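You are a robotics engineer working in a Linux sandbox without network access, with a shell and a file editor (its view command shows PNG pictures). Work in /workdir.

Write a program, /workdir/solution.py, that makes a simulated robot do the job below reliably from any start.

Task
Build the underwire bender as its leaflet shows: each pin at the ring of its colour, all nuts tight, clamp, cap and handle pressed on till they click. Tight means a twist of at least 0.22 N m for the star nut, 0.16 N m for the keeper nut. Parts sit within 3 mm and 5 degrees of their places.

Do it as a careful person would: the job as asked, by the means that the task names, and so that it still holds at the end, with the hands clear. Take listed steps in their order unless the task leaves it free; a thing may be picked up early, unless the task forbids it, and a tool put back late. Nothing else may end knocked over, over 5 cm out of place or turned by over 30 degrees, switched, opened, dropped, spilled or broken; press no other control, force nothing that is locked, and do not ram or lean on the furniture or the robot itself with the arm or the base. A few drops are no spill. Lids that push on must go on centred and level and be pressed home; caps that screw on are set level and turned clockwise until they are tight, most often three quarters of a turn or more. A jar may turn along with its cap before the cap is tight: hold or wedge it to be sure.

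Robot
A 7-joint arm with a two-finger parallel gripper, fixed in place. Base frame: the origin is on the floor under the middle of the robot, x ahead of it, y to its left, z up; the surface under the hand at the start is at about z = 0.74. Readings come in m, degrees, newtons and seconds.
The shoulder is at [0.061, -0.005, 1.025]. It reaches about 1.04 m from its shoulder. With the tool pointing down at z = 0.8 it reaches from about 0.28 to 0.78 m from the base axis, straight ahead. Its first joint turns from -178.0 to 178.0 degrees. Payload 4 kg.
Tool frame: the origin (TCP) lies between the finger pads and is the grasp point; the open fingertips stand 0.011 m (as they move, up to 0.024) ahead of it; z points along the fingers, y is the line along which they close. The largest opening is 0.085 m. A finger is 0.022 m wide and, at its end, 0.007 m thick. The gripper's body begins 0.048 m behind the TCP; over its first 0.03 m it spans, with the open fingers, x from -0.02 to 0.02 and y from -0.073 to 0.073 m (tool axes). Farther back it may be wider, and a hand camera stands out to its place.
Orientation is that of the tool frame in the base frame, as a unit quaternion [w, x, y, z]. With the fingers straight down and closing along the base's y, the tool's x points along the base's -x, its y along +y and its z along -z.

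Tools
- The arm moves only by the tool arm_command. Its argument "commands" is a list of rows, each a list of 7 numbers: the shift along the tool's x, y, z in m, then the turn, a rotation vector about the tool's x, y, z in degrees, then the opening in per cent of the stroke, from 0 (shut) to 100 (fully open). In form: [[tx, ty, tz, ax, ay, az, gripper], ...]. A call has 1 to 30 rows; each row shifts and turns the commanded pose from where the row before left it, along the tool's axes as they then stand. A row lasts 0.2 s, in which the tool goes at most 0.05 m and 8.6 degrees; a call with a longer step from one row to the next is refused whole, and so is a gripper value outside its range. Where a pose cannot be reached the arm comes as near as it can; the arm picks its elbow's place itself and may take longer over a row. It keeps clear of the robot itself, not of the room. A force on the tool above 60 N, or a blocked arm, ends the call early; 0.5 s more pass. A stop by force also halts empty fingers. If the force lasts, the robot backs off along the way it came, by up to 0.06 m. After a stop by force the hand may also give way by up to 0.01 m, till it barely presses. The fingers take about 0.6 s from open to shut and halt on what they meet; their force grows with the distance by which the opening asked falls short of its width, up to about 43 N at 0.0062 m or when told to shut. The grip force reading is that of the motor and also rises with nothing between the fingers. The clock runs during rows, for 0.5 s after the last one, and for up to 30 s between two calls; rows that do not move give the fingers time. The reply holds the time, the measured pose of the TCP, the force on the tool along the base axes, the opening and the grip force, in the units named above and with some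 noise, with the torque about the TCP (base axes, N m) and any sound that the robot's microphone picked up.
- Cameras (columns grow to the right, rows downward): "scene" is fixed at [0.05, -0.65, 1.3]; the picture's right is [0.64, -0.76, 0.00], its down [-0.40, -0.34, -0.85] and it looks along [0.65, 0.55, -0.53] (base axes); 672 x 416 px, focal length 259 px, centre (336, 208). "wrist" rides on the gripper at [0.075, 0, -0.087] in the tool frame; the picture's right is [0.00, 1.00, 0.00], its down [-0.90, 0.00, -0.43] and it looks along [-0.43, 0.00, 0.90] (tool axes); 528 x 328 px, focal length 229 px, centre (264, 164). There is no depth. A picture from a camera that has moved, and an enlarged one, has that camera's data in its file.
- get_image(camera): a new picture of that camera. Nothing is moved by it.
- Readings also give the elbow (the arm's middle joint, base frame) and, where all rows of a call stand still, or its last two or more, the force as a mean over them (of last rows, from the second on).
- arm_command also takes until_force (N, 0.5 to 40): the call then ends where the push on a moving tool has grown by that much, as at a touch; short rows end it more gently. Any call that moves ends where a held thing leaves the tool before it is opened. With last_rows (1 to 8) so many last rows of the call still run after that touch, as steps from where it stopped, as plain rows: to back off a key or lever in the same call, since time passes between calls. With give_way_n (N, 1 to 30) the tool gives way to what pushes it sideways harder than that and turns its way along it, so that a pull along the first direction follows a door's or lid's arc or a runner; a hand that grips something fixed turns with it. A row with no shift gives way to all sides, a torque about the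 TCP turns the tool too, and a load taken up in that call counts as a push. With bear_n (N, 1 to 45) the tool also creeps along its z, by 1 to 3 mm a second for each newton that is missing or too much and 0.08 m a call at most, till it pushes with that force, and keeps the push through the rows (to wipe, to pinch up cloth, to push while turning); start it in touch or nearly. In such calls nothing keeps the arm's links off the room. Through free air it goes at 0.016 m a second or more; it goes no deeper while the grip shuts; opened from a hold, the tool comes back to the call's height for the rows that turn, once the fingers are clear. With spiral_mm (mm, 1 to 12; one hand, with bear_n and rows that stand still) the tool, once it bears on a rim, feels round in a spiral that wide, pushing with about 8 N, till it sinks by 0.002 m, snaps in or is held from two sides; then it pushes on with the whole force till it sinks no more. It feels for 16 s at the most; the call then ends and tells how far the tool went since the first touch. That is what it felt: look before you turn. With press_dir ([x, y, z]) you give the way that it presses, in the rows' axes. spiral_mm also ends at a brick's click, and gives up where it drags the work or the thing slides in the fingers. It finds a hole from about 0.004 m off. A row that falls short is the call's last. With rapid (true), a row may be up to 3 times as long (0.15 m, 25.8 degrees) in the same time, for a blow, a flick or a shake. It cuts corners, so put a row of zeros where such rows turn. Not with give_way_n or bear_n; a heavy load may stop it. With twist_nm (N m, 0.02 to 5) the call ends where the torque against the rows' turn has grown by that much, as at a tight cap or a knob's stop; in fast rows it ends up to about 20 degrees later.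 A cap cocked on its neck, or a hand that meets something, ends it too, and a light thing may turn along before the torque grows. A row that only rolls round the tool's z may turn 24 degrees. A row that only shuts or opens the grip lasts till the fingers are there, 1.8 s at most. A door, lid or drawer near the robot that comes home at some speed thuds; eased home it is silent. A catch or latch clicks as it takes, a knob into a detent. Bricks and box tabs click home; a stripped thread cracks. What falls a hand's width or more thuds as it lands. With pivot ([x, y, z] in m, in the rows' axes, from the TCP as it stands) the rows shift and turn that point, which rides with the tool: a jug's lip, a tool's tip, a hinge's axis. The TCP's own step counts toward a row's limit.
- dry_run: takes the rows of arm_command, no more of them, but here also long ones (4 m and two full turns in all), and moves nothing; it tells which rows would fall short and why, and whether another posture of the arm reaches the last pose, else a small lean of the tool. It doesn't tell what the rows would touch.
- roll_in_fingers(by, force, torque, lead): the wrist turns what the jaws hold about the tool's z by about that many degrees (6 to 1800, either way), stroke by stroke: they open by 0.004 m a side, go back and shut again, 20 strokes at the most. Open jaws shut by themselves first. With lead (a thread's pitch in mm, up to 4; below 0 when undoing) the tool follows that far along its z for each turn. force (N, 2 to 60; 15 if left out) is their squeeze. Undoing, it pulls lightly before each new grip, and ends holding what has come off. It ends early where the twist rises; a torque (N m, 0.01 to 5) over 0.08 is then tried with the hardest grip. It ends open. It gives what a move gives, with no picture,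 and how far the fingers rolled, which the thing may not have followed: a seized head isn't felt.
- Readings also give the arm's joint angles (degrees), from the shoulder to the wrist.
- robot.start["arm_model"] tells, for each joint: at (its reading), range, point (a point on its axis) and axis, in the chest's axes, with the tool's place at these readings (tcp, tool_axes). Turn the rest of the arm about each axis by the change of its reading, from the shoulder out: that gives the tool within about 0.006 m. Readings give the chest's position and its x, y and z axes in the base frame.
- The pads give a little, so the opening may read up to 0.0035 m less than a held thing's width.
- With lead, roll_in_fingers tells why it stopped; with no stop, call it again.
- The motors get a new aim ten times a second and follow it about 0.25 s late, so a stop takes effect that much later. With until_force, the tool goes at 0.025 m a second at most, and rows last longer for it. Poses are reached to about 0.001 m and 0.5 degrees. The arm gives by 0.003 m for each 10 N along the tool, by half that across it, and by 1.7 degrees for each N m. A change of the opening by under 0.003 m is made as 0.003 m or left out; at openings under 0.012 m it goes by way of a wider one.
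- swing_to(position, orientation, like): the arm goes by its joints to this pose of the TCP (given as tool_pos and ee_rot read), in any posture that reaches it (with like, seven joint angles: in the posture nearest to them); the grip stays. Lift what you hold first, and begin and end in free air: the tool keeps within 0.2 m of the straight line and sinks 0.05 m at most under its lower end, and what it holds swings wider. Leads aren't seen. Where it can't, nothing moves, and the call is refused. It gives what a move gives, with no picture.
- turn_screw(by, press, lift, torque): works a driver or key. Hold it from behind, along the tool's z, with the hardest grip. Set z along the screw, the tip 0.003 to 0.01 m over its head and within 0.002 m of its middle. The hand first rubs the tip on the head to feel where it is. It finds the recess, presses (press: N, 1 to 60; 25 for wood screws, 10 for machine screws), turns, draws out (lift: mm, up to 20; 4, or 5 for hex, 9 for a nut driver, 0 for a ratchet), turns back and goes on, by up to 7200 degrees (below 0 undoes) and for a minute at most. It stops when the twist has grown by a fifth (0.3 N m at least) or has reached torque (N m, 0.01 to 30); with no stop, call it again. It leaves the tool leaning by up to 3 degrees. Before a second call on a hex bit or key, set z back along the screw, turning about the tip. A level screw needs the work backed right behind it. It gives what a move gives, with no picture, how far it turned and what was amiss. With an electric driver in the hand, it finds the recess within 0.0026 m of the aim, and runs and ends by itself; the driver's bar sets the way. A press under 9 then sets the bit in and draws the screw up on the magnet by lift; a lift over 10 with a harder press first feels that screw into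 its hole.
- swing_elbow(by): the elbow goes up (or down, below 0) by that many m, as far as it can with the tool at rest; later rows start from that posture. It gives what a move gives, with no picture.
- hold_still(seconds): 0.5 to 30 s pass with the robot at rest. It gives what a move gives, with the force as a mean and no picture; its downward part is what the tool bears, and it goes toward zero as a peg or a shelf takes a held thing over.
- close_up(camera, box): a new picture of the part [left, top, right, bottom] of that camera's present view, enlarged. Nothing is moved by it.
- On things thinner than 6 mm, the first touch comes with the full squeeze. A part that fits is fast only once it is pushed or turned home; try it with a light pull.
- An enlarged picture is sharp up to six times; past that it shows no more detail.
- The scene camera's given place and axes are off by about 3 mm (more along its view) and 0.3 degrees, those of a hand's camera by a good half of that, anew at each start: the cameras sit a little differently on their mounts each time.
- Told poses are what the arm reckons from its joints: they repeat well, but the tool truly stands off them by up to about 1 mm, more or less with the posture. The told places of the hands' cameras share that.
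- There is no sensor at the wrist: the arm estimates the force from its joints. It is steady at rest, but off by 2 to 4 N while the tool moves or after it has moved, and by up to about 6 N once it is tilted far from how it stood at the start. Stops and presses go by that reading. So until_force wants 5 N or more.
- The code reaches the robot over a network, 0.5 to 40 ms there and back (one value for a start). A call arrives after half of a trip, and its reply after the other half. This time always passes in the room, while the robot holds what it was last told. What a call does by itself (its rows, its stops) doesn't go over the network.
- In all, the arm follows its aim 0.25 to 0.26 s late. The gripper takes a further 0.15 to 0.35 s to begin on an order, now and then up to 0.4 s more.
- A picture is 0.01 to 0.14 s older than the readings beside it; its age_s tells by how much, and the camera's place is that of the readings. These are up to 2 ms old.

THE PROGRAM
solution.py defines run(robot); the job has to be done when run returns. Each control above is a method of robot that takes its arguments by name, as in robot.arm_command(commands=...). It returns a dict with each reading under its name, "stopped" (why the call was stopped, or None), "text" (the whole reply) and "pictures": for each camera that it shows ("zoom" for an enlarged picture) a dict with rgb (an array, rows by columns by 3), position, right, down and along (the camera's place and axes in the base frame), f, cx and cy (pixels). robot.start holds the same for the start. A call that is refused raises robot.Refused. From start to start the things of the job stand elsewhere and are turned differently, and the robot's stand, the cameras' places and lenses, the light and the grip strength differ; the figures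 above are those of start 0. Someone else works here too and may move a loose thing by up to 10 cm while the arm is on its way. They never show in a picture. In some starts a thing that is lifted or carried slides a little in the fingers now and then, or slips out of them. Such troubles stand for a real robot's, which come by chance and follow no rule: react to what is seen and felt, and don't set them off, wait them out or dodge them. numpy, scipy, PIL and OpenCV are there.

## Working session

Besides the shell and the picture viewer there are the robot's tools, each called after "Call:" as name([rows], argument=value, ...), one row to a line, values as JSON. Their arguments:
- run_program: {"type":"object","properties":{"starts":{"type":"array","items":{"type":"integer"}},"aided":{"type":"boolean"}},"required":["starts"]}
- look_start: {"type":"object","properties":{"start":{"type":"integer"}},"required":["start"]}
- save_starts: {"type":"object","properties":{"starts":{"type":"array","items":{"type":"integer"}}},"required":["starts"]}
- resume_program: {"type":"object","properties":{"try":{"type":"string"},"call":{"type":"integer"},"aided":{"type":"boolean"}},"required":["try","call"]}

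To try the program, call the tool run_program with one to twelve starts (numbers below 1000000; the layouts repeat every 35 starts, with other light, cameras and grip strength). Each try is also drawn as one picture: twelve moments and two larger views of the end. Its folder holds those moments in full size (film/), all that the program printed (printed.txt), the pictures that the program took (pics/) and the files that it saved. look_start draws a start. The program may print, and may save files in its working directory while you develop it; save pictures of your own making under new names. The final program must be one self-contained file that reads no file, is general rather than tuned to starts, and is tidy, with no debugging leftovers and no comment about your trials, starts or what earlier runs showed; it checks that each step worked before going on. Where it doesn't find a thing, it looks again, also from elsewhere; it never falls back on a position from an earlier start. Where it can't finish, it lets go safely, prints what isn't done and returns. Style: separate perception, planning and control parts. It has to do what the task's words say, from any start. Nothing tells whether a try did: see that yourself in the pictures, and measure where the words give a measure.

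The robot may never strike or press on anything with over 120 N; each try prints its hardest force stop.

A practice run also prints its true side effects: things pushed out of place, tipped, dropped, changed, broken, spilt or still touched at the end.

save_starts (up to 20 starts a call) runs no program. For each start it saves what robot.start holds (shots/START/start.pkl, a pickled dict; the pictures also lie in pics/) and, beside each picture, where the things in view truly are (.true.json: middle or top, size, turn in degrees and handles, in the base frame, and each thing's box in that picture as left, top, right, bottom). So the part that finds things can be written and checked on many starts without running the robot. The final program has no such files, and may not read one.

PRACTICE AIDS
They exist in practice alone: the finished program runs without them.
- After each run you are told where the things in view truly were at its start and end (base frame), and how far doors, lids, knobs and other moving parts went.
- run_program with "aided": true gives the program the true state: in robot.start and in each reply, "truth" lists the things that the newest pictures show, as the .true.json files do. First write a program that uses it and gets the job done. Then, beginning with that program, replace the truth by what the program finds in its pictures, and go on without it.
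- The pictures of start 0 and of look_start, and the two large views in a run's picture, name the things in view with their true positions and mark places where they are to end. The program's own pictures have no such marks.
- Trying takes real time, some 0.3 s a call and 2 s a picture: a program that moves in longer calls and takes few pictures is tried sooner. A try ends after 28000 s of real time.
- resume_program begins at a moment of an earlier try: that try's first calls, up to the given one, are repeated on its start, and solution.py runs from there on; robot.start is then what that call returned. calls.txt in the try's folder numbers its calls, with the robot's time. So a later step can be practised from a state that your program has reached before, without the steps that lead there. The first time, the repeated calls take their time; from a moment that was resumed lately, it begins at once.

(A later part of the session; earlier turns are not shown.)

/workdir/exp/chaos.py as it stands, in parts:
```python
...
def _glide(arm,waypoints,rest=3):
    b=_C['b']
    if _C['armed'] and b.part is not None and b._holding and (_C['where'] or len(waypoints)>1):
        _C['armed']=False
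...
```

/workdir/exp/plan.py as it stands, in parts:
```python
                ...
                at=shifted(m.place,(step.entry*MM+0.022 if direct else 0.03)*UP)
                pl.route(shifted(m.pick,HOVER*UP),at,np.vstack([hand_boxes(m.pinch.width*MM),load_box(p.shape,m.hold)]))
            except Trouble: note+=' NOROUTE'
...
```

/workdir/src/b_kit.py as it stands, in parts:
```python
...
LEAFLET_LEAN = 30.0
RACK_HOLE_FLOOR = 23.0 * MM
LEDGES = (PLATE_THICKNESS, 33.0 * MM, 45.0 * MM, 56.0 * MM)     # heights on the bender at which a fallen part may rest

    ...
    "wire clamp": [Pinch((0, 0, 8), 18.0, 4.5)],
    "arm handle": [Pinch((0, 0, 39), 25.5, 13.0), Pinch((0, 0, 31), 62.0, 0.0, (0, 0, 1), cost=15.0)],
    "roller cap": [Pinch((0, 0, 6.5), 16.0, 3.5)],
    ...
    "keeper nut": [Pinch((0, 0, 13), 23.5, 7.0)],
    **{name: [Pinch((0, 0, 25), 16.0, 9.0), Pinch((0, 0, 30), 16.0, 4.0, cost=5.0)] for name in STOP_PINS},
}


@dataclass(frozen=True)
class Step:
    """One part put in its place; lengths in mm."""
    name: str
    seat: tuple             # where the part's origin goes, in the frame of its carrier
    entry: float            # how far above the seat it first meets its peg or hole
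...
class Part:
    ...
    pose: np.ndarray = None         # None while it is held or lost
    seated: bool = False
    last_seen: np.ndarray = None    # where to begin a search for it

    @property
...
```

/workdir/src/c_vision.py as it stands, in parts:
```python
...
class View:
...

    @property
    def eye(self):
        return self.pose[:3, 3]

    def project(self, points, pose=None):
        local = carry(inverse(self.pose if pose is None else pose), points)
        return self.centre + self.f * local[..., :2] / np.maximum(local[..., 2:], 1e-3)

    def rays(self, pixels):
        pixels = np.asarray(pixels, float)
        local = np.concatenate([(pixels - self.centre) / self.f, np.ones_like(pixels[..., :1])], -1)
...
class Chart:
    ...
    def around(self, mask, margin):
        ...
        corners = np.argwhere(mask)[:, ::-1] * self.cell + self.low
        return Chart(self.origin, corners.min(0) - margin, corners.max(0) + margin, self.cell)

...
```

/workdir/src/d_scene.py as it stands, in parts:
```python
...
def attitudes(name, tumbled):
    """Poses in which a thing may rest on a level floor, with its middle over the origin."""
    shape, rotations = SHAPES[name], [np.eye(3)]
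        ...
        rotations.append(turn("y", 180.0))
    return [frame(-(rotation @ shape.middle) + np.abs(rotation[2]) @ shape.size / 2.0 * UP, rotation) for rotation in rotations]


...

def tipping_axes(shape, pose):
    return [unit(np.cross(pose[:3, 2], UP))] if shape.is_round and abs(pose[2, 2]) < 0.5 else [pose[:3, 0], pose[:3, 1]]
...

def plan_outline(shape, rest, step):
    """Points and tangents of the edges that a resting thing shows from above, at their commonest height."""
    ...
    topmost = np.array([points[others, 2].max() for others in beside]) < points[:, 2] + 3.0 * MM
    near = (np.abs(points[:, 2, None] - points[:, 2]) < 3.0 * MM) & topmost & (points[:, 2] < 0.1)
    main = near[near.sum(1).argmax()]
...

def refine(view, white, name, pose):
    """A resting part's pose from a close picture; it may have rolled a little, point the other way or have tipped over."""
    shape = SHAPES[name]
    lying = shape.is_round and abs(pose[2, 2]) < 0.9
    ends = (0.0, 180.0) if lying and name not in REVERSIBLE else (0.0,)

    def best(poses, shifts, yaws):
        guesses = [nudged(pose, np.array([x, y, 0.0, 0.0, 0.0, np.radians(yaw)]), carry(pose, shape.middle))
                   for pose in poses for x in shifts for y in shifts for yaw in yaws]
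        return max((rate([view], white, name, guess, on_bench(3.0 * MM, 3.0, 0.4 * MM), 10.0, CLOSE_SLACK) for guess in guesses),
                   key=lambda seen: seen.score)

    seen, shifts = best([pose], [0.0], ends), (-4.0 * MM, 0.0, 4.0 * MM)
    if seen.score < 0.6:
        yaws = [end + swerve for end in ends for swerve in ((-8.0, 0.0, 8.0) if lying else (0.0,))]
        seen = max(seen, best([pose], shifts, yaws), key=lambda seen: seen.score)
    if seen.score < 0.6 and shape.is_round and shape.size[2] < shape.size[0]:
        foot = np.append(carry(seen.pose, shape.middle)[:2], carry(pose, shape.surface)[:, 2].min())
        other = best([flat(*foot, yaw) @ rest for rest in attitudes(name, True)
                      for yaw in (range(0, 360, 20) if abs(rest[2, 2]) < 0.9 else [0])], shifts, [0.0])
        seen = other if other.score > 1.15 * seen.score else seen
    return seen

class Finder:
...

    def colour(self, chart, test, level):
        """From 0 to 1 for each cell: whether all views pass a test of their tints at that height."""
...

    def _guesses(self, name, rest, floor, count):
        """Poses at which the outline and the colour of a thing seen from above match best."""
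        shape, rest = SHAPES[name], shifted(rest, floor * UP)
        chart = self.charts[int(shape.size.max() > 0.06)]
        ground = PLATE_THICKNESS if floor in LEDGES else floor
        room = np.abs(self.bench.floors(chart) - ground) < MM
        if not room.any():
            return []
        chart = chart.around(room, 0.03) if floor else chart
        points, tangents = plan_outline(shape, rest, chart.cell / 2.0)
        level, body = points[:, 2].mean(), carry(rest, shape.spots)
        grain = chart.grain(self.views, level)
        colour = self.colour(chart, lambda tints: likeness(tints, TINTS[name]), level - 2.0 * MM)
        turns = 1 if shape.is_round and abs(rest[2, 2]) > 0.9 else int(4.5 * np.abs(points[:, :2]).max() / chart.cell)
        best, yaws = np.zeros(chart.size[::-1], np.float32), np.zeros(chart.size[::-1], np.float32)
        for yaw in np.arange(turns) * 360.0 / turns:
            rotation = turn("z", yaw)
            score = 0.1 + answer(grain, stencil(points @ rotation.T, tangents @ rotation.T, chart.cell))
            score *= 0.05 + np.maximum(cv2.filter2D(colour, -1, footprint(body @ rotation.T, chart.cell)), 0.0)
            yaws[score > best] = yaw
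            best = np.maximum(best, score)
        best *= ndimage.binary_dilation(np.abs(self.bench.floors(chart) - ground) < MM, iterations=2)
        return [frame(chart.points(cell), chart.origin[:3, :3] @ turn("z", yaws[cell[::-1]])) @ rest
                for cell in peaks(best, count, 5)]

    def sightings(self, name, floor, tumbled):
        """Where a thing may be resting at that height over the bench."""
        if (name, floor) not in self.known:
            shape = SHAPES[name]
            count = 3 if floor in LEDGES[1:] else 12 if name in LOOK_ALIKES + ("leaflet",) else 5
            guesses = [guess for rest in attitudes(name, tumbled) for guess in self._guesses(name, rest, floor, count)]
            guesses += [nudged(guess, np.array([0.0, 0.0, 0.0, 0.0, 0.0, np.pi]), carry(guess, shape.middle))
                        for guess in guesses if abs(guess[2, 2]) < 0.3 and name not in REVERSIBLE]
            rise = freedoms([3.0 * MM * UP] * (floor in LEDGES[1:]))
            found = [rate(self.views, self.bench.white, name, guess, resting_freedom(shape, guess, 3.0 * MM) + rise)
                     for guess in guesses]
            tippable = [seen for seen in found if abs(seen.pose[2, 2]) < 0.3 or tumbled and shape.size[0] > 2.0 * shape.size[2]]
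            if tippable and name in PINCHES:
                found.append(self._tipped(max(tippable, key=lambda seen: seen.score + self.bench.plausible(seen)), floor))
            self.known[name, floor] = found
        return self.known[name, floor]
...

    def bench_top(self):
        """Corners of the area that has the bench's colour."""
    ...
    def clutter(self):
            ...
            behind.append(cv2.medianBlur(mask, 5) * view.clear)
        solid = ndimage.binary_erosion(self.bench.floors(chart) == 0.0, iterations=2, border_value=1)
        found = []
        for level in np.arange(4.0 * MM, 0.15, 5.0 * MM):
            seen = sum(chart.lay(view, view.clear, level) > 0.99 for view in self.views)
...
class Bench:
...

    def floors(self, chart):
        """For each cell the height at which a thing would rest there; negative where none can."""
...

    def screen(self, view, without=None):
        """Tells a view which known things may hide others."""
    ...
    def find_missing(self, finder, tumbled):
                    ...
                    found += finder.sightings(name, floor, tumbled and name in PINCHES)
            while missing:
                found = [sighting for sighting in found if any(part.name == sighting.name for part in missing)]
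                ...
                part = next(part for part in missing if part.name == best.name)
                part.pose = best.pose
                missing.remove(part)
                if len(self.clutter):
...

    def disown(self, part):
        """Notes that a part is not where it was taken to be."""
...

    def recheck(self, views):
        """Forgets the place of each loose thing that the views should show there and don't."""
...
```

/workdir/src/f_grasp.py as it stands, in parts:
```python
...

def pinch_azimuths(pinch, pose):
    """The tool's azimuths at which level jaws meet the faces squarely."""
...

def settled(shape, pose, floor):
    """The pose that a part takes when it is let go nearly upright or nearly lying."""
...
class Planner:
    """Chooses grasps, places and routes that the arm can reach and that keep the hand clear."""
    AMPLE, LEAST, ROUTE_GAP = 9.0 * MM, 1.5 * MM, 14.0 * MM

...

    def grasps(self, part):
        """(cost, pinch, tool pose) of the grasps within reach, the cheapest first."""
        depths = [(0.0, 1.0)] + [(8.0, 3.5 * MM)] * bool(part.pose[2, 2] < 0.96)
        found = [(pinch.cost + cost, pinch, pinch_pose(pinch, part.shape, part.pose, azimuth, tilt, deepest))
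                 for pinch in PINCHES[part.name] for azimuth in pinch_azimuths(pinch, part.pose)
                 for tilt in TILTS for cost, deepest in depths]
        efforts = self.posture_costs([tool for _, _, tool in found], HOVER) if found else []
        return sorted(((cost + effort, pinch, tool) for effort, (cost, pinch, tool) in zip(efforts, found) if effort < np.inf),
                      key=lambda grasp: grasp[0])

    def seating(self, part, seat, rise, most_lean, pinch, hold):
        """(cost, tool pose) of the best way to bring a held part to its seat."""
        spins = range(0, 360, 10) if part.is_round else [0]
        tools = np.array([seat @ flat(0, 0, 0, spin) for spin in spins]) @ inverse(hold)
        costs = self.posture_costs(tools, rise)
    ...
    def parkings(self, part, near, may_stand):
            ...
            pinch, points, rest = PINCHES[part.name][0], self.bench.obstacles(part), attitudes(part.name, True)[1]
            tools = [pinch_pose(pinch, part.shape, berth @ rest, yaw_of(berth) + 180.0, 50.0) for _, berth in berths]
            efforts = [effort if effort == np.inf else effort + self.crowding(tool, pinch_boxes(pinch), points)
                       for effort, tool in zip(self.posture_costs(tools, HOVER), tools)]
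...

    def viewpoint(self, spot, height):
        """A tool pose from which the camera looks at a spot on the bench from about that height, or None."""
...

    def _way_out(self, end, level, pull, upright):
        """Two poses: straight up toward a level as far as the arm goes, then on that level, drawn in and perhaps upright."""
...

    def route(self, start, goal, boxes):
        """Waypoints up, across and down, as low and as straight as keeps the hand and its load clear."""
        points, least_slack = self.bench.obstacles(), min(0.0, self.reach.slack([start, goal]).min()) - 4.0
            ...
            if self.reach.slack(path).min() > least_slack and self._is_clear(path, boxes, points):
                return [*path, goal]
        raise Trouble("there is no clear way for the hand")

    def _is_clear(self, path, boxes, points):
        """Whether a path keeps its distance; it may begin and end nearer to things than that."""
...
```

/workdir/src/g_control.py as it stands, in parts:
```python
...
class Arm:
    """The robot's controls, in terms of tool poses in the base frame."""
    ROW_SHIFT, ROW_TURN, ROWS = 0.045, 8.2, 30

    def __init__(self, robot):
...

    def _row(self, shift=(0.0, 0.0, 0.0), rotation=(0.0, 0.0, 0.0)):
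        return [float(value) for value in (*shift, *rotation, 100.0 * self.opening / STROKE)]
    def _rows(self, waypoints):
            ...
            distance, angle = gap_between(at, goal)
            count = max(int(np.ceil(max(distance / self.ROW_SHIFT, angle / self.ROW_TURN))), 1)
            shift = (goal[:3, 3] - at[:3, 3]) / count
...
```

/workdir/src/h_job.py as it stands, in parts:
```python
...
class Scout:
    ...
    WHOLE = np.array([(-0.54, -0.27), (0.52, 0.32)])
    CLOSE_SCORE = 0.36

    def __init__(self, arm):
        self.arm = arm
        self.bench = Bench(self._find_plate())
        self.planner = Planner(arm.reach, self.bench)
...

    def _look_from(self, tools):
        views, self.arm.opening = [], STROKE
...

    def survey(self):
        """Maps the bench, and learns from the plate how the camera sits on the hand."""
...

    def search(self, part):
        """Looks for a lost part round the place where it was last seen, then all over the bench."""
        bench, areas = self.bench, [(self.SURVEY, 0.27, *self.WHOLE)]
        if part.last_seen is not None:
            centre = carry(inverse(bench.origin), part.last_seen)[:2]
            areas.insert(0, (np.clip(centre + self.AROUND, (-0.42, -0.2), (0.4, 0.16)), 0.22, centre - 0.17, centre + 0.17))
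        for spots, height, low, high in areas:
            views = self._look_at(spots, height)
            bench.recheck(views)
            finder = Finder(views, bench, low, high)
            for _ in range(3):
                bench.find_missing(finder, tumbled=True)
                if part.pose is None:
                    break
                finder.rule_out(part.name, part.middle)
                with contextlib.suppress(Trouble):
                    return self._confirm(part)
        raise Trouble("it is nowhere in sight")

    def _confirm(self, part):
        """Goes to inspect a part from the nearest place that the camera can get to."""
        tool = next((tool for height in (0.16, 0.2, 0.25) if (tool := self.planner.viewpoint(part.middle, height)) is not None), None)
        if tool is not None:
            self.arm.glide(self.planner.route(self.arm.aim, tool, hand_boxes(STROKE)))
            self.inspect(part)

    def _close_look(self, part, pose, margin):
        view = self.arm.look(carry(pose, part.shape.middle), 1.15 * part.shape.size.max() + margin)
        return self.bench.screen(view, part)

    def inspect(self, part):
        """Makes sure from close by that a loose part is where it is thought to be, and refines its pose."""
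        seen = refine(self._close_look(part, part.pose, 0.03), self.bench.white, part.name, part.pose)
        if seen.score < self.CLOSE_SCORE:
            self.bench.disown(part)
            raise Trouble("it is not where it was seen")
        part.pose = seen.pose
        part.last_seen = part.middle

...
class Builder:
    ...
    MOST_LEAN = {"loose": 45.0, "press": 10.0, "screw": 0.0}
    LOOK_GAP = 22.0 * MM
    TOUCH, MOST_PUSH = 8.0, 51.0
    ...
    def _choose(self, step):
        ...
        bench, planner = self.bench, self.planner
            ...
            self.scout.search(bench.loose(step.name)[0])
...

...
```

View /workdir/v/a.png

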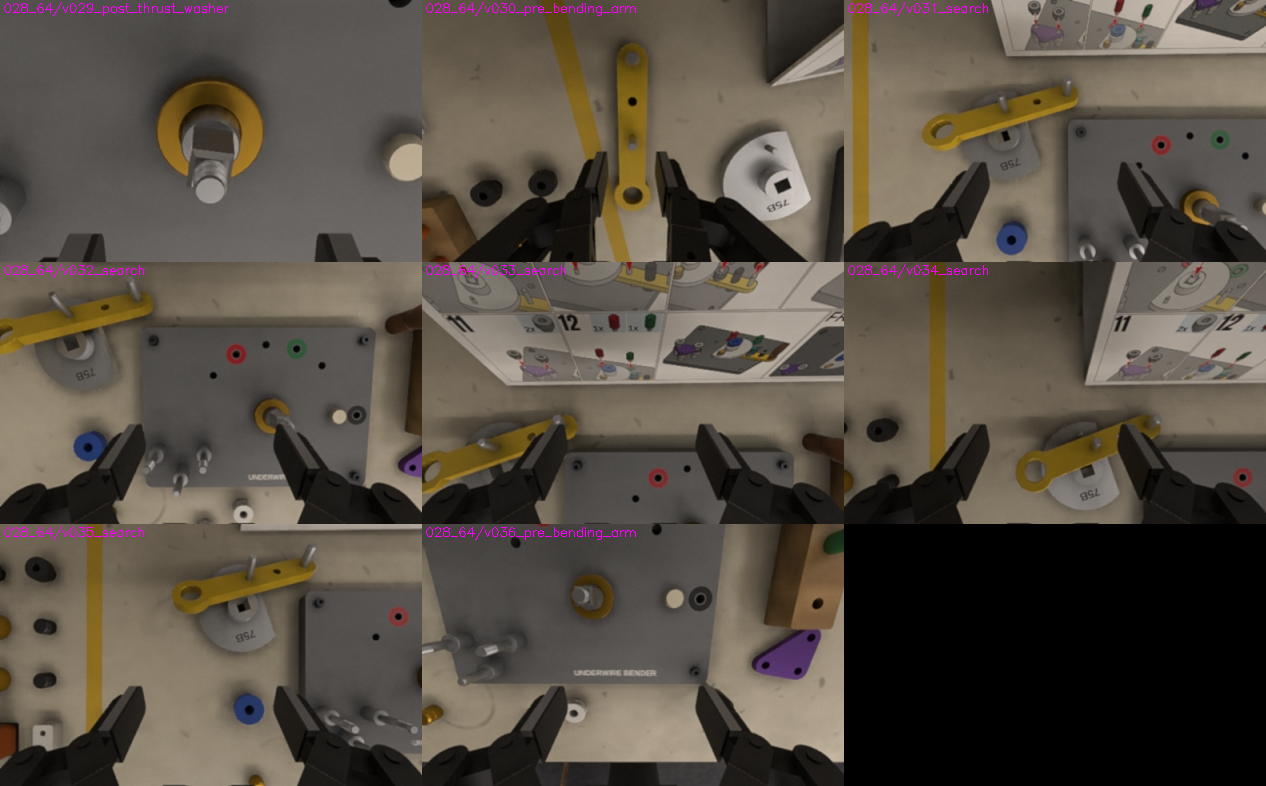

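```bash
cd /workdir && export OMP_NUM_THREADS=1 OPENBLAS_NUM_THREADS=1 && (timeout 570 python3 -m exp.stats 'runs/025_start(3)' > /tmp/a.txt 2>&1 & timeout 570 python3 -m exp.stats 'runs/025_start(4|5)' > /tmp/b.txt 2>&1; wait); grep " pre" /tmp/a.txt | cut -c1-110; grep " pre" /tmp/b.txt | cut -c1-110;  grep "hand" /tmp/b.txt | grep -v "pre " | cut -c1-50; ./lg 025_start47 200 | sed -n '/STEP 12/,/search/p'
```

```text
arm handle       pre  n= 9 min 0.63 med 0.69 mean [0.81] sd [0.04] 025_start36/v054_
bending arm      pre  n= 6 min 0.73 med 0.77 mean [0.86] sd [0.02] 025_start37/v021_
bending roller   pre  n= 4 min 0.62 med 0.64 mean [0.76] sd [0.03] 025_start38/v043_
black lock pin   pre  n= 5 min 0.64 med 0.68 mean [0.79] sd [0.01] 025_start39/v027_
green stop pin   pre  n= 2 min 0.50 med 0.51 mean [0.66] sd [0.01] 025_start39/v174_
guide roller     pre  n= 9 min 0.60 med 0.65 mean [0.73] sd [0.02] 025_start37/v070_
keeper nut       pre  n= 7 min 0.58 med 0.61 mean [0.71] sd [0.05] 025_start39/v082_
keeper plate     pre  n= 4 min 0.82 med 0.83 mean [0.92] sd [0.01] 025_start38/v057_
red stop pin     pre  n= 2 min 0.66 med 0.67 mean [0.76] sd [0.01] 025_start39/v170_
roller cap       pre  n= 3 min 0.62 med 0.65 mean [0.73] sd [0.02] 025_start36/v061_
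star nut         pre  n= 5 min 0.64 med 0.65 mean [0.72] sd [0.01] 025_start37/v035_
thrust washer    pre  n= 4 min 0.72 med 0.74 mean [0.82] sd [0.02] 025_start36/v017_
wire clamp       pre  n=14 min 0.48 med 0.52 mean [0.66] sd [0.08] 025_start38/v064_
wire former      pre  n= 4 min 0.62 med 0.75 mean [0.79] sd [0.06] 025_start37/v029_
arm handle       pre  n= 9 min 0.62 med 0.68 mean [0.81] sd [0.04] 025_start51/v065_
bending arm      pre  n= 4 min 0.71 med 0.79 mean [0.86] sd [0.04] 025_start54/v021_
bending roller   pre  n= 4 min 0.57 med 0.60 mean [0.78] sd [0.02] 025_start51/v054_
black lock pin   pre  n= 5 min 0.49 med 0.56 mean [0.67] sd [0.07] 025_start42/v027_
green stop pin   pre  n= 3 min 0.45 med 0.53 mean [0.65] sd [0.05] 025_start54/v088_
guide roller     pre  n=12 min 0.54 med 0.65 mean [0.73] sd [0.03] 025_start54/v068_
keeper nut       pre  n=12 min 0.52 med 0.57 mean [0.67] sd [0.06] 025_start51/v099_
keeper plate     pre  n= 5 min 0.76 med 0.82 mean [0.89] sd [0.03] 025_start51/v089_
red stop pin     pre  n= 3 min 0.65 med 0.71 mean [0.77] sd [0.03] 025_start54/v084_
roller cap       pre  n= 4 min 0.62 med 0.67 mean [0.74] sd [0.03] 025_start54/v055_
star nut         pre  n= 4 min 0.62 med 0.66 mean [0.72] sd [0.02] 025_start51/v050_
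thrust washer    pre  n= 4 min 0.65 med 0.72 mean [0.8] sd [0.04] 025_start51/v017_
wire clamp       pre  n= 4 min 0.61 med 0.65 mean [0.75] sd [0.02] 025_start54/v041_
wire former      pre  n= 4 min 0.75 med 0.76 mean [0.84] sd [0.02] 025_start47/v031_
arm handle       hand n= 9 min 0.67 med 0.78 mean 
bending arm      hand n= 5 min 0.83 med 0.84 mean 
bending roller   hand n= 4 min 0.71 med 0.74 mean 
black lock pin   hand n= 5 min 0.62 med 0.74 mean 
green stop pin   hand n= 3 min 0.65 med 0.67 mean 
guide roller     hand n=12 min 0.67 med 0.70 mean 
keeper nut       hand n=15 min 0.72 med 0.78 mean 
keeper plate     hand n= 4 min 0.79 med 0.84 mean 
red stop pin     hand n= 3 min 0.67 med 0.68 mean 
roller cap       hand n= 4 min 0.59 med 0.63 mean 
star nut         hand n= 4 min 0.66 med 0.67 mean 
thrust washer    hand n= 4 min 0.82 med 0.85 mean 
wire clamp       hand n= 4 min 0.68 med 0.70 mean 
wire former      hand n= 4 min 0.74 med 0.81 mean 
 627.2 c319 STEP 12 keeper plate
 627.2 c319  choose keeper plate [301.6 175.1 -12.6] direct cost 10.9 [-70.  20.  -0.] [45. 20.  0.] pinch 46.0
 631.2 c321   inspect 70 0.85/1 [-0.38 -0.47 -0.32] 0.2 deg at [301.6 175.1 -12.6] true [([303.0, 175.4, -11.6], 0, 110.0)]
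 634.4 c323    down left -0.0  F [ 1.7  1.8 -0.7]
 636.0 c324   grasped w 46.0 j [-69.  68.  11.  47. -14.  47.  10.]
 638.2 c326     ! arm_command  stopped in row 4: the held thing left the tool; the commanded pose is now the measured one  j [-69.  54.   7.  55. -13.  52.  20.] w 34.7 z 881.0 F [2.  2.  1.3]
 638.2 c326 >>> keeper plate: a free move fell short (stopped in row 4: the held thing left the tool; the commanded pose is now the measured one); trying again
 643.4 c329   search keeper plate [324.1 -84.4  18.8]
```

```bash
cd /workdir && rm -rf src_bak_028 && cp -r src src_bak_028 && cat exp/sub.py && cat > /tmp/e1.py <<'EOF'
from exp.sub import *
# ---- perception
span('d','def tipping_axes','def plan_outline','')
sub('d','''    near = (np.abs(points[:, 2, None] - points[:, 2]) < 3.0 * MM) & topmost & (points[:, 2] < 0.1)''',
        '''    near = (np.abs(points[:, 2, None] - points[:, 2]) < 3.0 * MM) & topmost & (points[:, 2] < points[:, 2].min() + 0.1)''')
span('d','def refine','    def colour(self','''def refine(view, white, name, pose):
    """A resting part's pose from a close picture; it may have rolled or turned a little."""
    def best(shifts, yaws):
        guesses = [nudged(pose, np.array([x, y, 0.0, 0.0, 0.0, np.radians(yaw)]), carry(pose, SHAPES[name].middle))
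                   for x in shifts for y in shifts for yaw in yaws]
        return max((rate([view], white, name, guess, on_bench(3.0 * MM, 3.0, 0.4 * MM), 10.0, CLOSE_SLACK) for guess in guesses),
                   key=lambda seen: seen.score)

    seen = best([0.0], [0.0])
    return seen if seen.score > 0.6 else best((0.0, -4.0 * MM, 4.0 * MM), (0.0, -8.0, 8.0) if abs(pose[2, 2]) < 0.9 else [0.0])


class Finder:
    """Looks for things of known shape and colour in a few views of a patch of the bench."""

    def __init__(self, views, bench, low, high, close=False):
        self.views, self.bench, self.close = views, bench, close
        self.charts = [Chart(bench.origin, low, high, cell / (1 + close)) for cell in (1.5 * MM, 3.0 * MM)]
        self.tints = [tint_of(view.smooth, bench.white) for view in views]
        self.slack, self.known = CLOSE_SLACK if close else 1.0, {}

''')
span('d','    def _guesses','    def bench_top','''    def _guesses(self, name, rest, floor, count):
        """Poses at which the outline and the colour of a thing seen from above match best."""
        shape, rest = SHAPES[name], shifted(rest, floor * UP)
        chart = self.charts[int(shape.size.max() > 0.06)]
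        if not self.bench.room(chart, floor).any():
            return []
        chart = chart.around(self.bench.room(chart, floor), 0.03) if floor else chart
        points, tangents = plan_outline(shape, rest, chart.cell / 2.0)
        level, body = points[:, 2].mean(), carry(rest, shape.spots)
        grain = chart.grain(self.views, level)
        colour = self.colour(chart, lambda tints: likeness(tints, TINTS[name], self.slack), level - 2.0 * MM)
        turns = 1 if shape.is_round and abs(rest[2, 2]) > 0.9 else int(4.5 * np.abs(points[:, :2]).max() / chart.cell)
        best, yaws = np.zeros(chart.size[::-1], np.float32), np.zeros(chart.size[::-1], np.float32)
        for yaw in np.arange(turns) * 360.0 / turns:
            rotation = turn("z", yaw)
            score = 0.1 + answer(grain, stencil(points @ rotation.T, tangents @ rotation.T, chart.cell))
            score *= 0.05 + np.maximum(cv2.filter2D(colour, -1, footprint(body @ rotation.T, chart.cell)), 0.0)
            yaws[score > best] = yaw
            best = np.maximum(best, score)
        leeway = int(max(0.2 * shape.size.max() * bool(floor), 3.0 * MM) / chart.cell)
        best *= ndimage.binary_dilation(self.bench.room(chart, floor), iterations=leeway)
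        return [frame(chart.points(cell), chart.origin[:3, :3] @ turn("z", yaws[cell[::-1]])) @ rest
                for cell in peaks(best, count, 5)]

    def _rate(self, name, pose, freedom):
        return rate(self.views, self.bench.white, name, pose, freedom, 8.0 if self.close else 3.0, self.slack)

    def _resting(self, name, floor, tumbled):
        """Sightings of a thing that rests squarely at that height over the bench."""
        shape, rise = SHAPES[name], freedoms([3.0 * MM * UP] * (floor in LEDGES and floor != PLATE_THICKNESS))
        count = 2 if self.close or rise else 12 if name in LOOK_ALIKES + ("leaflet",) else 5
        guesses = [guess for rest in attitudes(name, tumbled) for guess in self._guesses(name, rest, floor, count)]
        guesses += [nudged(guess, np.array([0.0, 0.0, 0.0, 0.0, 0.0, np.pi]), carry(guess, shape.middle))
                    for guess in guesses if abs(guess[2, 2]) < 0.3 and name not in REVERSIBLE]
        return [self._rate(name, guess, resting_freedom(shape, guess, 3.0 * MM) + rise) for guess in guesses]

    def _tipped(self, sighting):
        """The sighting, or a clearly better one nearby in which the thing leans on something."""
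        half, best, chance = SHAPES[sighting.name].size / 2.0, sighting, np.random.default_rng(0)
        swings = np.minimum(np.degrees(8.0 * MM / np.maximum(np.roll(half, 1), np.roll(half, 2))), 25.0)
        for scale in np.geomspace(1.0, 0.3, 40):
            freedom = np.array(freedoms(3.0 * MM * np.eye(3), (best.pose[:3, :3] * swings).T))
            guess = nudged(best.pose, scale * chance.normal(size=6) @ freedom, best.middle)
            best = max(best, self._rate(best.name, guess, list(0.6 * freedom)), key=lambda seen: seen.score)
        return best if best.score > 1.08 * sighting.score else sighting

    def sightings(self, name, tumbled):
        """Where a thing may be: as the kit is laid out or, if it may have tumbled, anyhow and on anything."""
        if name not in self.known:
            floors = (0.0, *LEDGES) if tumbled else (RACK_HOLE_FLOOR * (name in STOP_PINS),)
            found = [seen for floor in floors for seen in self._resting(name, floor, tumbled)]
            found.sort(key=lambda seen: -seen.score - self.bench.plausible(seen))
            if name in PINCHES and (tumbled or SHAPES[name].is_round):
                tippable = [seen for seen in found if tumbled or abs(seen.pose[2, 2]) < 0.3]
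                found += [self._tipped(seen) for seen in tippable[:1 + tumbled]]
            self.known[name] = found
        return self.known[name]

    def rule_out(self, name, place):
        self.known[name] = [seen for seen in self.known[name] if np.linalg.norm((seen.middle - place)[:2]) > 12.0 * MM]

''')
sub('d','self.bench.floors(chart) == 0.0, iterations=2','self.bench.room(chart, 0.0), iterations=2')
span('d','    def floors','    def screen','''    def room(self, chart, floor):
        """The cells of a chart at which a thing could rest at about that height: on the bench top or on a known thing."""
        room = np.zeros(chart.size[::-1], np.uint8)
        if floor == 0.0:
            chart.fill(room, self.top, 1)
        for part in self.located():
            tops = part.points[np.abs(part.points[:, 2] - self.z - floor) < 6.0 * MM] if floor else part.points
            if len(tops) and not (floor and part.name == "leaflet"):
                chart.fill(room, tops, int(floor > 0.0))
        return room > 0

''')
span('d','            found = []\n            for name in {part.name','            while missing','''            found = [seen for name in sorted({part.name for part in missing})
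                     for seen in finder.sightings(name, tumbled and name in PINCHES)]
''')
sub('b','LEDGES = (PLATE_THICKNESS, 33.0 * MM, 45.0 * MM, 56.0 * MM)     # heights on the bender at which a fallen part may rest',
        'LEDGES = (8.0 * MM, PLATE_THICKNESS, 24.0 * MM, 33.0 * MM, 45.0 * MM, 56.0 * MM)    # where a fallen part may rest')
EOF
cp /tmp/e1.py exp/e1.py && python3 -m exp.e1
```

```text
def sub(f,a,b,n=1):
    f='/workdir/src/'+[x for x in __import__('os').listdir('/workdir/src') if x.startswith(f+'_')][0] if len(f)==1 else f
    s=open(f).read(); assert s.count(a)>=1,(f,a); assert n!=1 or s.count(a)==1,(f,a,s.count(a)); open(f,'w').write(s.replace(a,b))
def span(f,a,b,new):
    f='/workdir/src/'+[x for x in __import__('os').listdir('/workdir/src') if x.startswith(f+'_')][0] if len(f)==1 else f
    s=open(f).read(); assert s.count(a)==1,(a,s.count(a)); i=s.index(a); j=s.index(b,i+1) if b else len(s); open(f,'w').write(s[:i]+new+s[j:])
```

```bash
cd /workdir && cat > exp/e1.py <<'EOF'
from exp.sub import *
sub('d','''            tops = part.points[np.abs(part.points[:, 2] - self.z - floor) < 6.0 * MM] if floor else part.points
            if len(tops) and not (floor and part.name == "leaflet"):
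                chart.fill(room, tops, int(floor > 0.0))
''','''            points = part.points
            if floor:
                points = points[np.abs(points[:, 2] - self.z - floor) < 5.5 * MM]
                points = points[~part.shape.contains(carry(inverse(part.pose), points + 3.0 * MM * UP), 0.0)]
            if len(points):
                chart.fill(room, points, int(floor > 0.0))
''')
sub('d','''        if not self.bench.room(chart, floor).any():
            return []
        chart = chart.around(self.bench.room(chart, floor), 0.03) if floor else chart
''','''        room = self.bench.room(chart, floor)
        if not room.any():
            return []
        chart = chart.around(room, 0.03 + shape.size.max() / 2.0) if floor else chart
''')
sub('c','''        return Chart(self.origin, corners.min(0) - margin, corners.max(0) + margin, self.cell)''',
'''        return Chart(self.origin, corners.min(0) - margin, corners.max(0) + margin, self.cell)''')
sub('d','(RACK_HOLE_FLOOR * (name in STOP_PINS),)','(RACK_HEIGHT * (name in STOP_PINS),)')
sub('b','RACK_HOLE_FLOOR = 23.0 * MM\nLEDGES = (8.0 * MM, PLATE_THICKNESS, 24.0 * MM, 33.0 * MM, 45.0 * MM, 56.0 * MM)    # where a fallen part may rest',
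 'RACK_HEIGHT, SHANK_LENGTH = 34.0 * MM, 11.0 * MM\nLEDGES = (8.0 * MM, PLATE_THICKNESS, 24.0 * MM, RACK_HEIGHT, 45.0 * MM, 56.0 * MM)    # where a fallen part may rest')
sub('d','''    return [frame(-(rotation @ shape.middle) + np.abs(rotation[2]) @ shape.size / 2.0 * UP, rotation) for rotation in rotations]
''','''    poses = [frame(-(rotation @ shape.middle) + np.abs(rotation[2]) @ shape.size / 2.0 * UP, rotation) for rotation in rotations]
    return poses * tumbled + [frame(-SHANK_LENGTH * UP)] if name in STOP_PINS else poses
''')
sub('d','"""Poses in which a thing may rest on a level floor, with its middle over the origin."""','"""Poses in which a thing may rest on a level floor, with its middle over the origin; a stop pin may stand in a hole."""')
sub('d','''(floor in LEDGES and floor != PLATE_THICKNESS))
        count = 2 if self.close or rise else''','''(tumbled and floor not in (0.0, PLATE_THICKNESS)))
        count = 2 if self.close or rise else''')

# ---- scout
span('h','    def _look_from','    def survey','''    def _look_from(self, tools, point=None, span=None):
        views, self.arm.opening = [], STROKE
        for tool in tools:
            try:
                self.arm.glide(self.planner.route(self.arm.aim, tool, hand_boxes(STROKE)))
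                views.append(self.arm.look(point, span))
                self.arm.ease_posture(self.bench.origin)
            except Trouble:
                self.arm.stand_by(self.arm.reach.bearing(self.bench.plate[:3, 3]), self.bench.z)
        if not views:
            raise Trouble("the camera cannot be brought there")
        return views

    def _look_at(self, spots, height):
        return self._look_from([tool for x, y in spots
                                for tool in self.planner.viewpoints(carry(self.bench.origin, (x, y, 0.0)), height, 1)])

''')
span('h','    def search','    def _close_look','''    def search(self, part):
        """Looks for a lost part round the place where it was last seen, then all over the bench; each time from other places."""
        bench, offset = self.bench, 0.035 * turn("z", 137.0 * self.searches)[0, :2] * bool(self.searches)
        areas = [(self.SURVEY + offset, 0.27, *self.WHOLE)]
        if part.last_seen is not None:
            centre = carry(inverse(bench.origin), part.last_seen)[:2]
            spots = np.clip(centre + offset + self.AROUND, (-0.42, -0.2), (0.4, 0.16))
            areas.insert(0, (spots, 0.22, centre - 0.17, centre + 0.17))
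        self.searches += 1
        for spots, height, low, high in areas:
            views = self._look_at(spots, height)
            bench.recheck(views)
            finder = Finder(views, bench, low, high)
            for _ in range(3):
                bench.find_missing(finder, tumbled=True)
                if part.pose is None:
                    break
                finder.rule_out(part.name, part.middle)
                with contextlib.suppress(Trouble):
                    return self.examine(part)
        raise Trouble("it is nowhere in sight")

    def examine(self, part):
        """Makes out from close by and from several sides how a part lies, and whether it is the part at all."""
        bench, guess, reach = self.bench, Sighting(0.0, part.name, part.pose), 0.5 * part.shape.size.max() + 0.025
        try:
            views = self._look_from(self.planner.viewpoints(part.middle, 0.13 + reach, 3), part.middle, 2.0 * reach)
        finally:
            part.pose = None
        centre = carry(inverse(bench.origin), guess.middle)[:2]
        finder = Finder([bench.screen(view) for view in views], bench, centre - reach, centre + reach, close=True)
        seen = max(finder.sightings(part.name, True, guess.pose), key=bench.plausible)
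        if bench.plausible(seen) == 0.0 or seen.score < self.EXAMINED_SCORE:
            bench.mistakes.append((part.name, guess.middle))
            raise Trouble("it is not where it was seen")
        part.pose, part.last_seen, part.doubtful = seen.pose, seen.middle, False

''')
sub('h','''        if seen.score < self.CLOSE_SCORE:
            self.bench.disown(part)
''','''        if seen.score < self.CLOSE_SCORE:
            part.last_seen, part.pose = part.middle, None
''')
sub('h','    CLOSE_SCORE = 0.36\n','    CLOSE_SCORE, EXAMINED_SCORE = 0.36, 0.4\n')
sub('h','''        self.arm = arm
        self.bench = Bench''','''        self.arm, self.searches = arm, 0
        self.bench = Bench''')
sub('h','''        if all(part.pose is None for part in bench.loose(step.name)):
            self.scout.search(bench.loose(step.name)[0])
        parts = [part for part in bench.loose(step.name) if part.pose is not None]
''','''        if all(part.pose is None for part in bench.loose(step.name)):
            self.scout.search(bench.loose(step.name)[0])
        parts = [part for part in bench.loose(step.name) if part.pose is not None]
        for part in parts:
            if part.doubtful:
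                self.scout.examine(part)
''')
sub('h','''        bench.disown(parts[0])
''','''        parts[0].last_seen, parts[0].pose = parts[0].middle, None
''')
sub('h','''        part.pose = settled(part.shape, move.place @ move.hold, self.bench.z)
''','''        part.pose = settled(part.shape, move.place @ move.hold, self.bench.z)
        part.doubtful = part.pose[2, 2] < 0.9 or lean_of(move.place @ move.hold) > 6.0
''')
span('d','    def disown','    def recheck','')
sub('d','''                part.pose = best.pose
''','''                part.pose, part.doubtful = best.pose, tumbled
''')
sub('b','''    seated: bool = False
''','''    seated: bool = False
    doubtful: bool = False          # it may have tipped over or rolled
''')
span('d','    def sightings','    def rule_out','''    def sightings(self, name, tumbled, hint=None):
        """Where a thing may be: as the kit is laid out or, if it may have tumbled, anyhow and on anything."""
        if name not in self.known:
            floors = (0.0, *LEDGES) if tumbled else (RACK_HEIGHT * (name in STOP_PINS),)
            found = [seen for floor in floors for seen in self._resting(name, floor, tumbled)]
            if hint is not None:
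                found.append(self._rate(name, hint, on_bench(3.0 * MM, 3.0, 2.0 * MM)))
            found.sort(key=lambda seen: -seen.score - self.bench.plausible(seen))
            if name in PINCHES:
                tippable = [seen for seen in found if tumbled or abs(seen.pose[2, 2]) < 0.3]
                found += [self._tipped(seen) for seen in tippable[:1 + tumbled]]
            self.known[name] = found
        return self.known[name]

''')

# ---- planner
span('f','    def viewpoint','    def _way_out','''    def viewpoints(self, spot, height, count):
        """Up to so many tool poses from which the camera looks at a spot from about that height, each from another side."""
        tools, costs = [], []
        for slant, swerve, drop in itertools.product(range(-35, 45, 5), range(-120, 121, 30), (0.0, 0.04, -0.04)):
            rotation = tool_rotation(yaw_of(self.bench.plate) + 90.0 + swerve, CAMERA_TILT + slant)
            along = rotation @ MOUNT[:3, 2]
            tools.append(frame(spot + along * (height - drop) / along[2] - rotation @ MOUNT[:3, 3], rotation))
            costs.append((slant / 15.0) ** 2 + (swerve / 30.0) ** 2 + abs(drop - 0.005) / 0.04)
        costs, sights = np.where(self.reach.slack(tools) > 8.0, costs, np.inf), np.array(tools)[:, :3, :3] @ MOUNT[:3, 2]
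        boxes, points, found = hand_boxes(STROKE), self.bench.obstacles(), []
        while len(found) < count and costs.min() < np.inf:
            index = costs.argmin()
            costs[index] = np.inf
            if clearance(tools[index], boxes, points, 0.025) >= 0.025 and spans(tools[index], boxes)[0][:, 2].min() > self.bench.z + 0.03:
                found.append(tools[index])
                costs += 60.0 * np.exp(-(np.linalg.norm(sights - sights[index], axis=1) / 0.3) ** 2)
        return found

''')
sub('f','''    def route(self, start, goal, boxes):
        """Waypoints up, across and down, as low and as straight as keeps the hand and its load clear."""''',
'''    def route(self, start, goal, boxes, low=False):
        """Waypoints up, across and down, as straight as keeps the hand and its load clear; a low route follows the ground."""''')
sub('f','''                return [*path, goal]
''','''                return [*(self._sagged([start, *path, goal], boxes, points) if low else path), goal]
''')
sub('f','''    def _is_clear''','''    def _sagged(self, path, boxes, points):
        """The path between its ends, lowered wherever there is room, so that a part which slips has not far to fall."""
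        heights = np.array([tool[2, 3] for tool in path])
        for index, tool in enumerate(path[1:-1], 1):
            drops = np.arange(0.0, spans(tool, boxes)[0][:, 2].min() - self.bench.z - self.CARRY_HEIGHT, 8.0 * MM)[1:]
            lowered = (shifted(tool, -drop * UP) for drop in drops)
            for pose in itertools.takewhile(lambda pose: clearance(pose, boxes, points, self.ROUTE_GAP) >= self.ROUTE_GAP
                                            and self.reach.slack([pose])[0] > 0.0, lowered):
                heights[index] = pose[2, 3]
        run = np.cumsum([0.0] + [np.linalg.norm((b - a)[:2, 3]) + 0.001 * gap_between(a, b)[1] for a, b in zip(path, path[1:])])
        heights = (heights - np.maximum(np.abs(run[:, None] - run) - 0.015, 0.0)).max(1)
        return [shifted(tool, min(height - tool[2, 3], 0.0) * UP) for tool, height in zip(path[1:-1], heights[1:-1])]

    def _is_clear''')
sub('f','AMPLE, LEAST, ROUTE_GAP = 9.0 * MM, 1.5 * MM, 14.0 * MM','AMPLE, LEAST, ROUTE_GAP, CARRY_HEIGHT = 9.0 * MM, 1.5 * MM, 14.0 * MM, 26.0 * MM')
EOF
python3 -m exp.e1 && grep -n "viewpoint(" -r src exp/plan.py
```

```text
exp/plan.py:20:    nv=sum(pl.viewpoint(carry(B.origin,(x,y,0)),0.3) is None for x,y in Scout.SURVEY)
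exp/plan.py:22:    at=pl.viewpoint(carry(B.origin,(0,0,0)),0.3)
```

```bash
cd /workdir && cat > exp/e1.py <<'EOF'
from exp.sub import *
sub('g','''    ROW_SHIFT, ROW_TURN, ROWS = 0.045, 8.2, 30
''','''    ROW_TURN, ROWS = 8.2, 30
''')
sub('g','''    def _row(self''','''    @property
    def holding(self):
        return self.opening == 0.0 and self.width > 2.0 * MM

    @property
    def row_shift(self):
        """The longest step; parts are carried gently."""
        return 0.025 if self.holding else 0.045

    def _row(self''')
sub('g','self.ROW_SHIFT','self.row_shift',0)
span('h','    @property\n    def _holding','    def _grasp','')
sub('h','self._holding','arm.holding',0)
sub('h','''        arm.glide(self.planner.route(arm.aim, goal, boxes))''','''        arm.glide(self.planner.route(arm.aim, goal, boxes, low=self.part is not None))''')
sub('h','''        self._grasp(part, move)
        self.arm.rise(HOVER)
''','''        self._grasp(part, move)
        self.arm.rise(self.LIFT)
''')
sub('h','    LOOK_GAP = 22.0 * MM','    LIFT, LOOK_GAP = 26.0 * MM, 22.0 * MM')
sub('h','''        part, move = self.part, self.move
        for _ in range(3):
            if move.place is None:''','''        arm, part, move = self.arm, self.part, self.move
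        for _ in range(3):
            if move.place is None:''')
sub('b','''    "arm handle": [Pinch((0, 0, 39), 25.5, 13.0), Pinch((0, 0, 31), 62.0, 0.0, (0, 0, 1), cost=15.0)],''','''    "arm handle": [Pinch((0, 0, 39), 25.5, 13.0)],''')
sub('b','''for name in STOP_PINS},
}
''','''for name in STOP_PINS},
}


def pinches_of(name):
    """The pinches of a part; a round one that lies on its side can also be taken by its ends."""
    shape = SHAPES[name]
    return PINCHES[name] + [Pinch(tuple(shape.middle / MM), shape.size[2] / MM, 0.0, (0, 0, 1), cost=15.0)] * shape.is_round
''')
span('f','def pinch_azimuths','def settled','''def closing_lines(pinch, pose):
    """The directions, none of them steep, along which the jaws meet the faces squarely."""
    if pinch.across is None and abs(pose[2, 2]) > 0.96:
        return [turn("z", azimuth)[:, 1] for azimuth in range(0, 360, 10)]
    across = unit(np.cross(pose[:3, 2], UP)) if pinch.across is None else pose[:3, :3] @ pinch.across
    across = unit(across * (1.0, 1.0, abs(across[2]) > 0.15))
    return [across, -across] if abs(across[2]) < 0.6 else []


def pinch_poses(pinch, shape, pose, line, tilts, deepest=1.0):
    """The tool's poses for a pinch: the pads cover the faces and stay off whatever the part rests on."""
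    point, tip, depth = carry(pose, np.array(pinch.point) * MM), fingertip(pinch.width * MM), pinch.depth * MM
    ahead = unit(np.cross(line, UP))
    axes = np.column_stack([ahead, line, np.cross(ahead, line)])
    if pose[2, 2] < 0.96:
        depth = min(((point - carry(pose, shape.surface)) @ axes[:, 2]).max() - 1.5 * MM, 12.0 * MM)
    poses = []
    for tilt in tilts:
        rotation = tool_rotation(0.0, tilt)
        anchor = rotation @ (-PAD_HALF_WIDTH * np.clip(tilt / 50.0, -1.0, 1.0), 0.0, tip)
        lowest = rotation @ (-PAD_HALF_WIDTH * np.sign(tilt), 0.0, tip)
        poses.append(frame(point - axes @ (anchor[0], 0.0, min(depth, deepest) + lowest[2]), axes @ rotation))
    return poses


''')
span('f','    def grasps','    def seating','''    def grasps(self, part):
        """(cost, pinch, tool pose) of the grasps within reach, the cheapest first; in a tight place they may be shallow or off centre."""
        depths = [(0.0, 1.0)] + [(8.0, 3.5 * MM)] * bool(part.pose[2, 2] < 0.96)
        found = [(pinch.cost + cost, pinch, tool) for pinch in pinches_of(part.name) for line in closing_lines(pinch, part.pose)
                 for cost, deepest in depths for tool in pinch_poses(pinch, part.shape, part.pose, line, TILTS, deepest)]
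        found += [(cost + 40.0, pinch, shifted(tool, aside * unit(np.cross(tool[:3, 1], UP)))) for cost, pinch, tool in found
                  if tool[2, 2] < -0.9 for aside in (-6.0 * MM, 6.0 * MM)]
        efforts = self.posture_costs([tool for _, _, tool in found], HOVER) if found else []
        return sorted(((cost + effort, pinch, tool) for effort, (cost, pinch, tool) in zip(efforts, found) if effort < np.inf),
                      key=lambda grasp: grasp[0])

''')
sub('f','''            tools = [pinch_pose(pinch, part.shape, berth @ rest, yaw_of(berth) + 180.0, 50.0) for _, berth in berths]
''','''            tool, = pinch_poses(pinch, part.shape, rest, np.array([0.0, -1.0, 0.0]), [50.0])
            tools = [berth @ tool for _, berth in berths]
''')
sub('f','''        spins = range(0, 360, 10) if part.is_round else [0]
''','''        if most_lean == 0.0 and np.linalg.norm(hold[:2, 3]) > 1.8 * MM:
            return np.inf, None
        spins = range(0, 360, 10) if part.is_round else [0]
''')
sub('f','"""(cost, tool pose) of the best way to bring a held part to its seat."""','"""(cost, tool pose) of the best way to bring a held part to its seat; where no lean is allowed, in line with the hand."""')
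EOF
python3 -m exp.e1 && sed -i 's/pl.viewpoint(carry(B.origin,(x,y,0)),0.3) is None/not pl.viewpoints(carry(B.origin,(x,y,0)),0.3,1)/; s/at=pl.viewpoint(carry(B.origin,(0,0,0)),0.3)/at=pl.viewpoints(carry(B.origin,(0,0,0)),0.3,1)[0]/; s/pl.route(shifted(m.pick,HOVER\*UP),at,np.vstack(\[hand_boxes(m.pinch.width\*MM),load_box(p.shape,m.hold)\]))/pl.route(shifted(m.pick,0.026*UP),at,np.vstack([hand_boxes(m.pinch.width*MM),load_box(p.shape,m.hold)]),True)/' exp/plan.py && sed -i 's/b._holding/arm.holding/' exp/chaos.py && export OMP_NUM_THREADS=1 OPENBLAS_NUM_THREADS=1 && (timeout 550 python3 -m exp.plan 0 > /tmp/i0.txt 2>&1 & timeout 550 python3 -m exp.plan 1 > /tmp/i1.txt 2>&1; wait); cat /tmp/i0.txt /tmp/i1.txt | grep -v "s $" | cut -c1-220; head -3 /tmp/i0.txt
```

```text
0 8s nut S2(10,10); cap D53(10,10)
2 8s nut S2(10,10)
4 7s arm [black lock pin] S1(-0,-0)
6 6s arm [black lock pin] S2(-0,-0); cap S7(20,15)
8 9s roller D25(10,10)
22 7s nut S2(10,10)
3 7s nut S2(10,10); nut S3(10,10)
5 6s arm [black lock pin] S1(-0,-0)
7 15s pin FAIL
17 7s nut S3(10,10); roller D25(10,10)
19 12s pin L75(-0,-0) D37(50,-40)
21 6s clamp S7(20,15)
25 9s arm [guide roller] S1(-0,-0); former NOROUTE
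27 11s arm [black lock pin] S1(-0,-0); roller D46(10,10); nut S2(10,10)
33 6s nut S2(10,10); plate D28(-30,-30)
0 8s nut S2(10,10); cap D53(10,10)
2 8s nut S2(10,10)
4 7s arm [black lock pin] S1(-0,-0)
```

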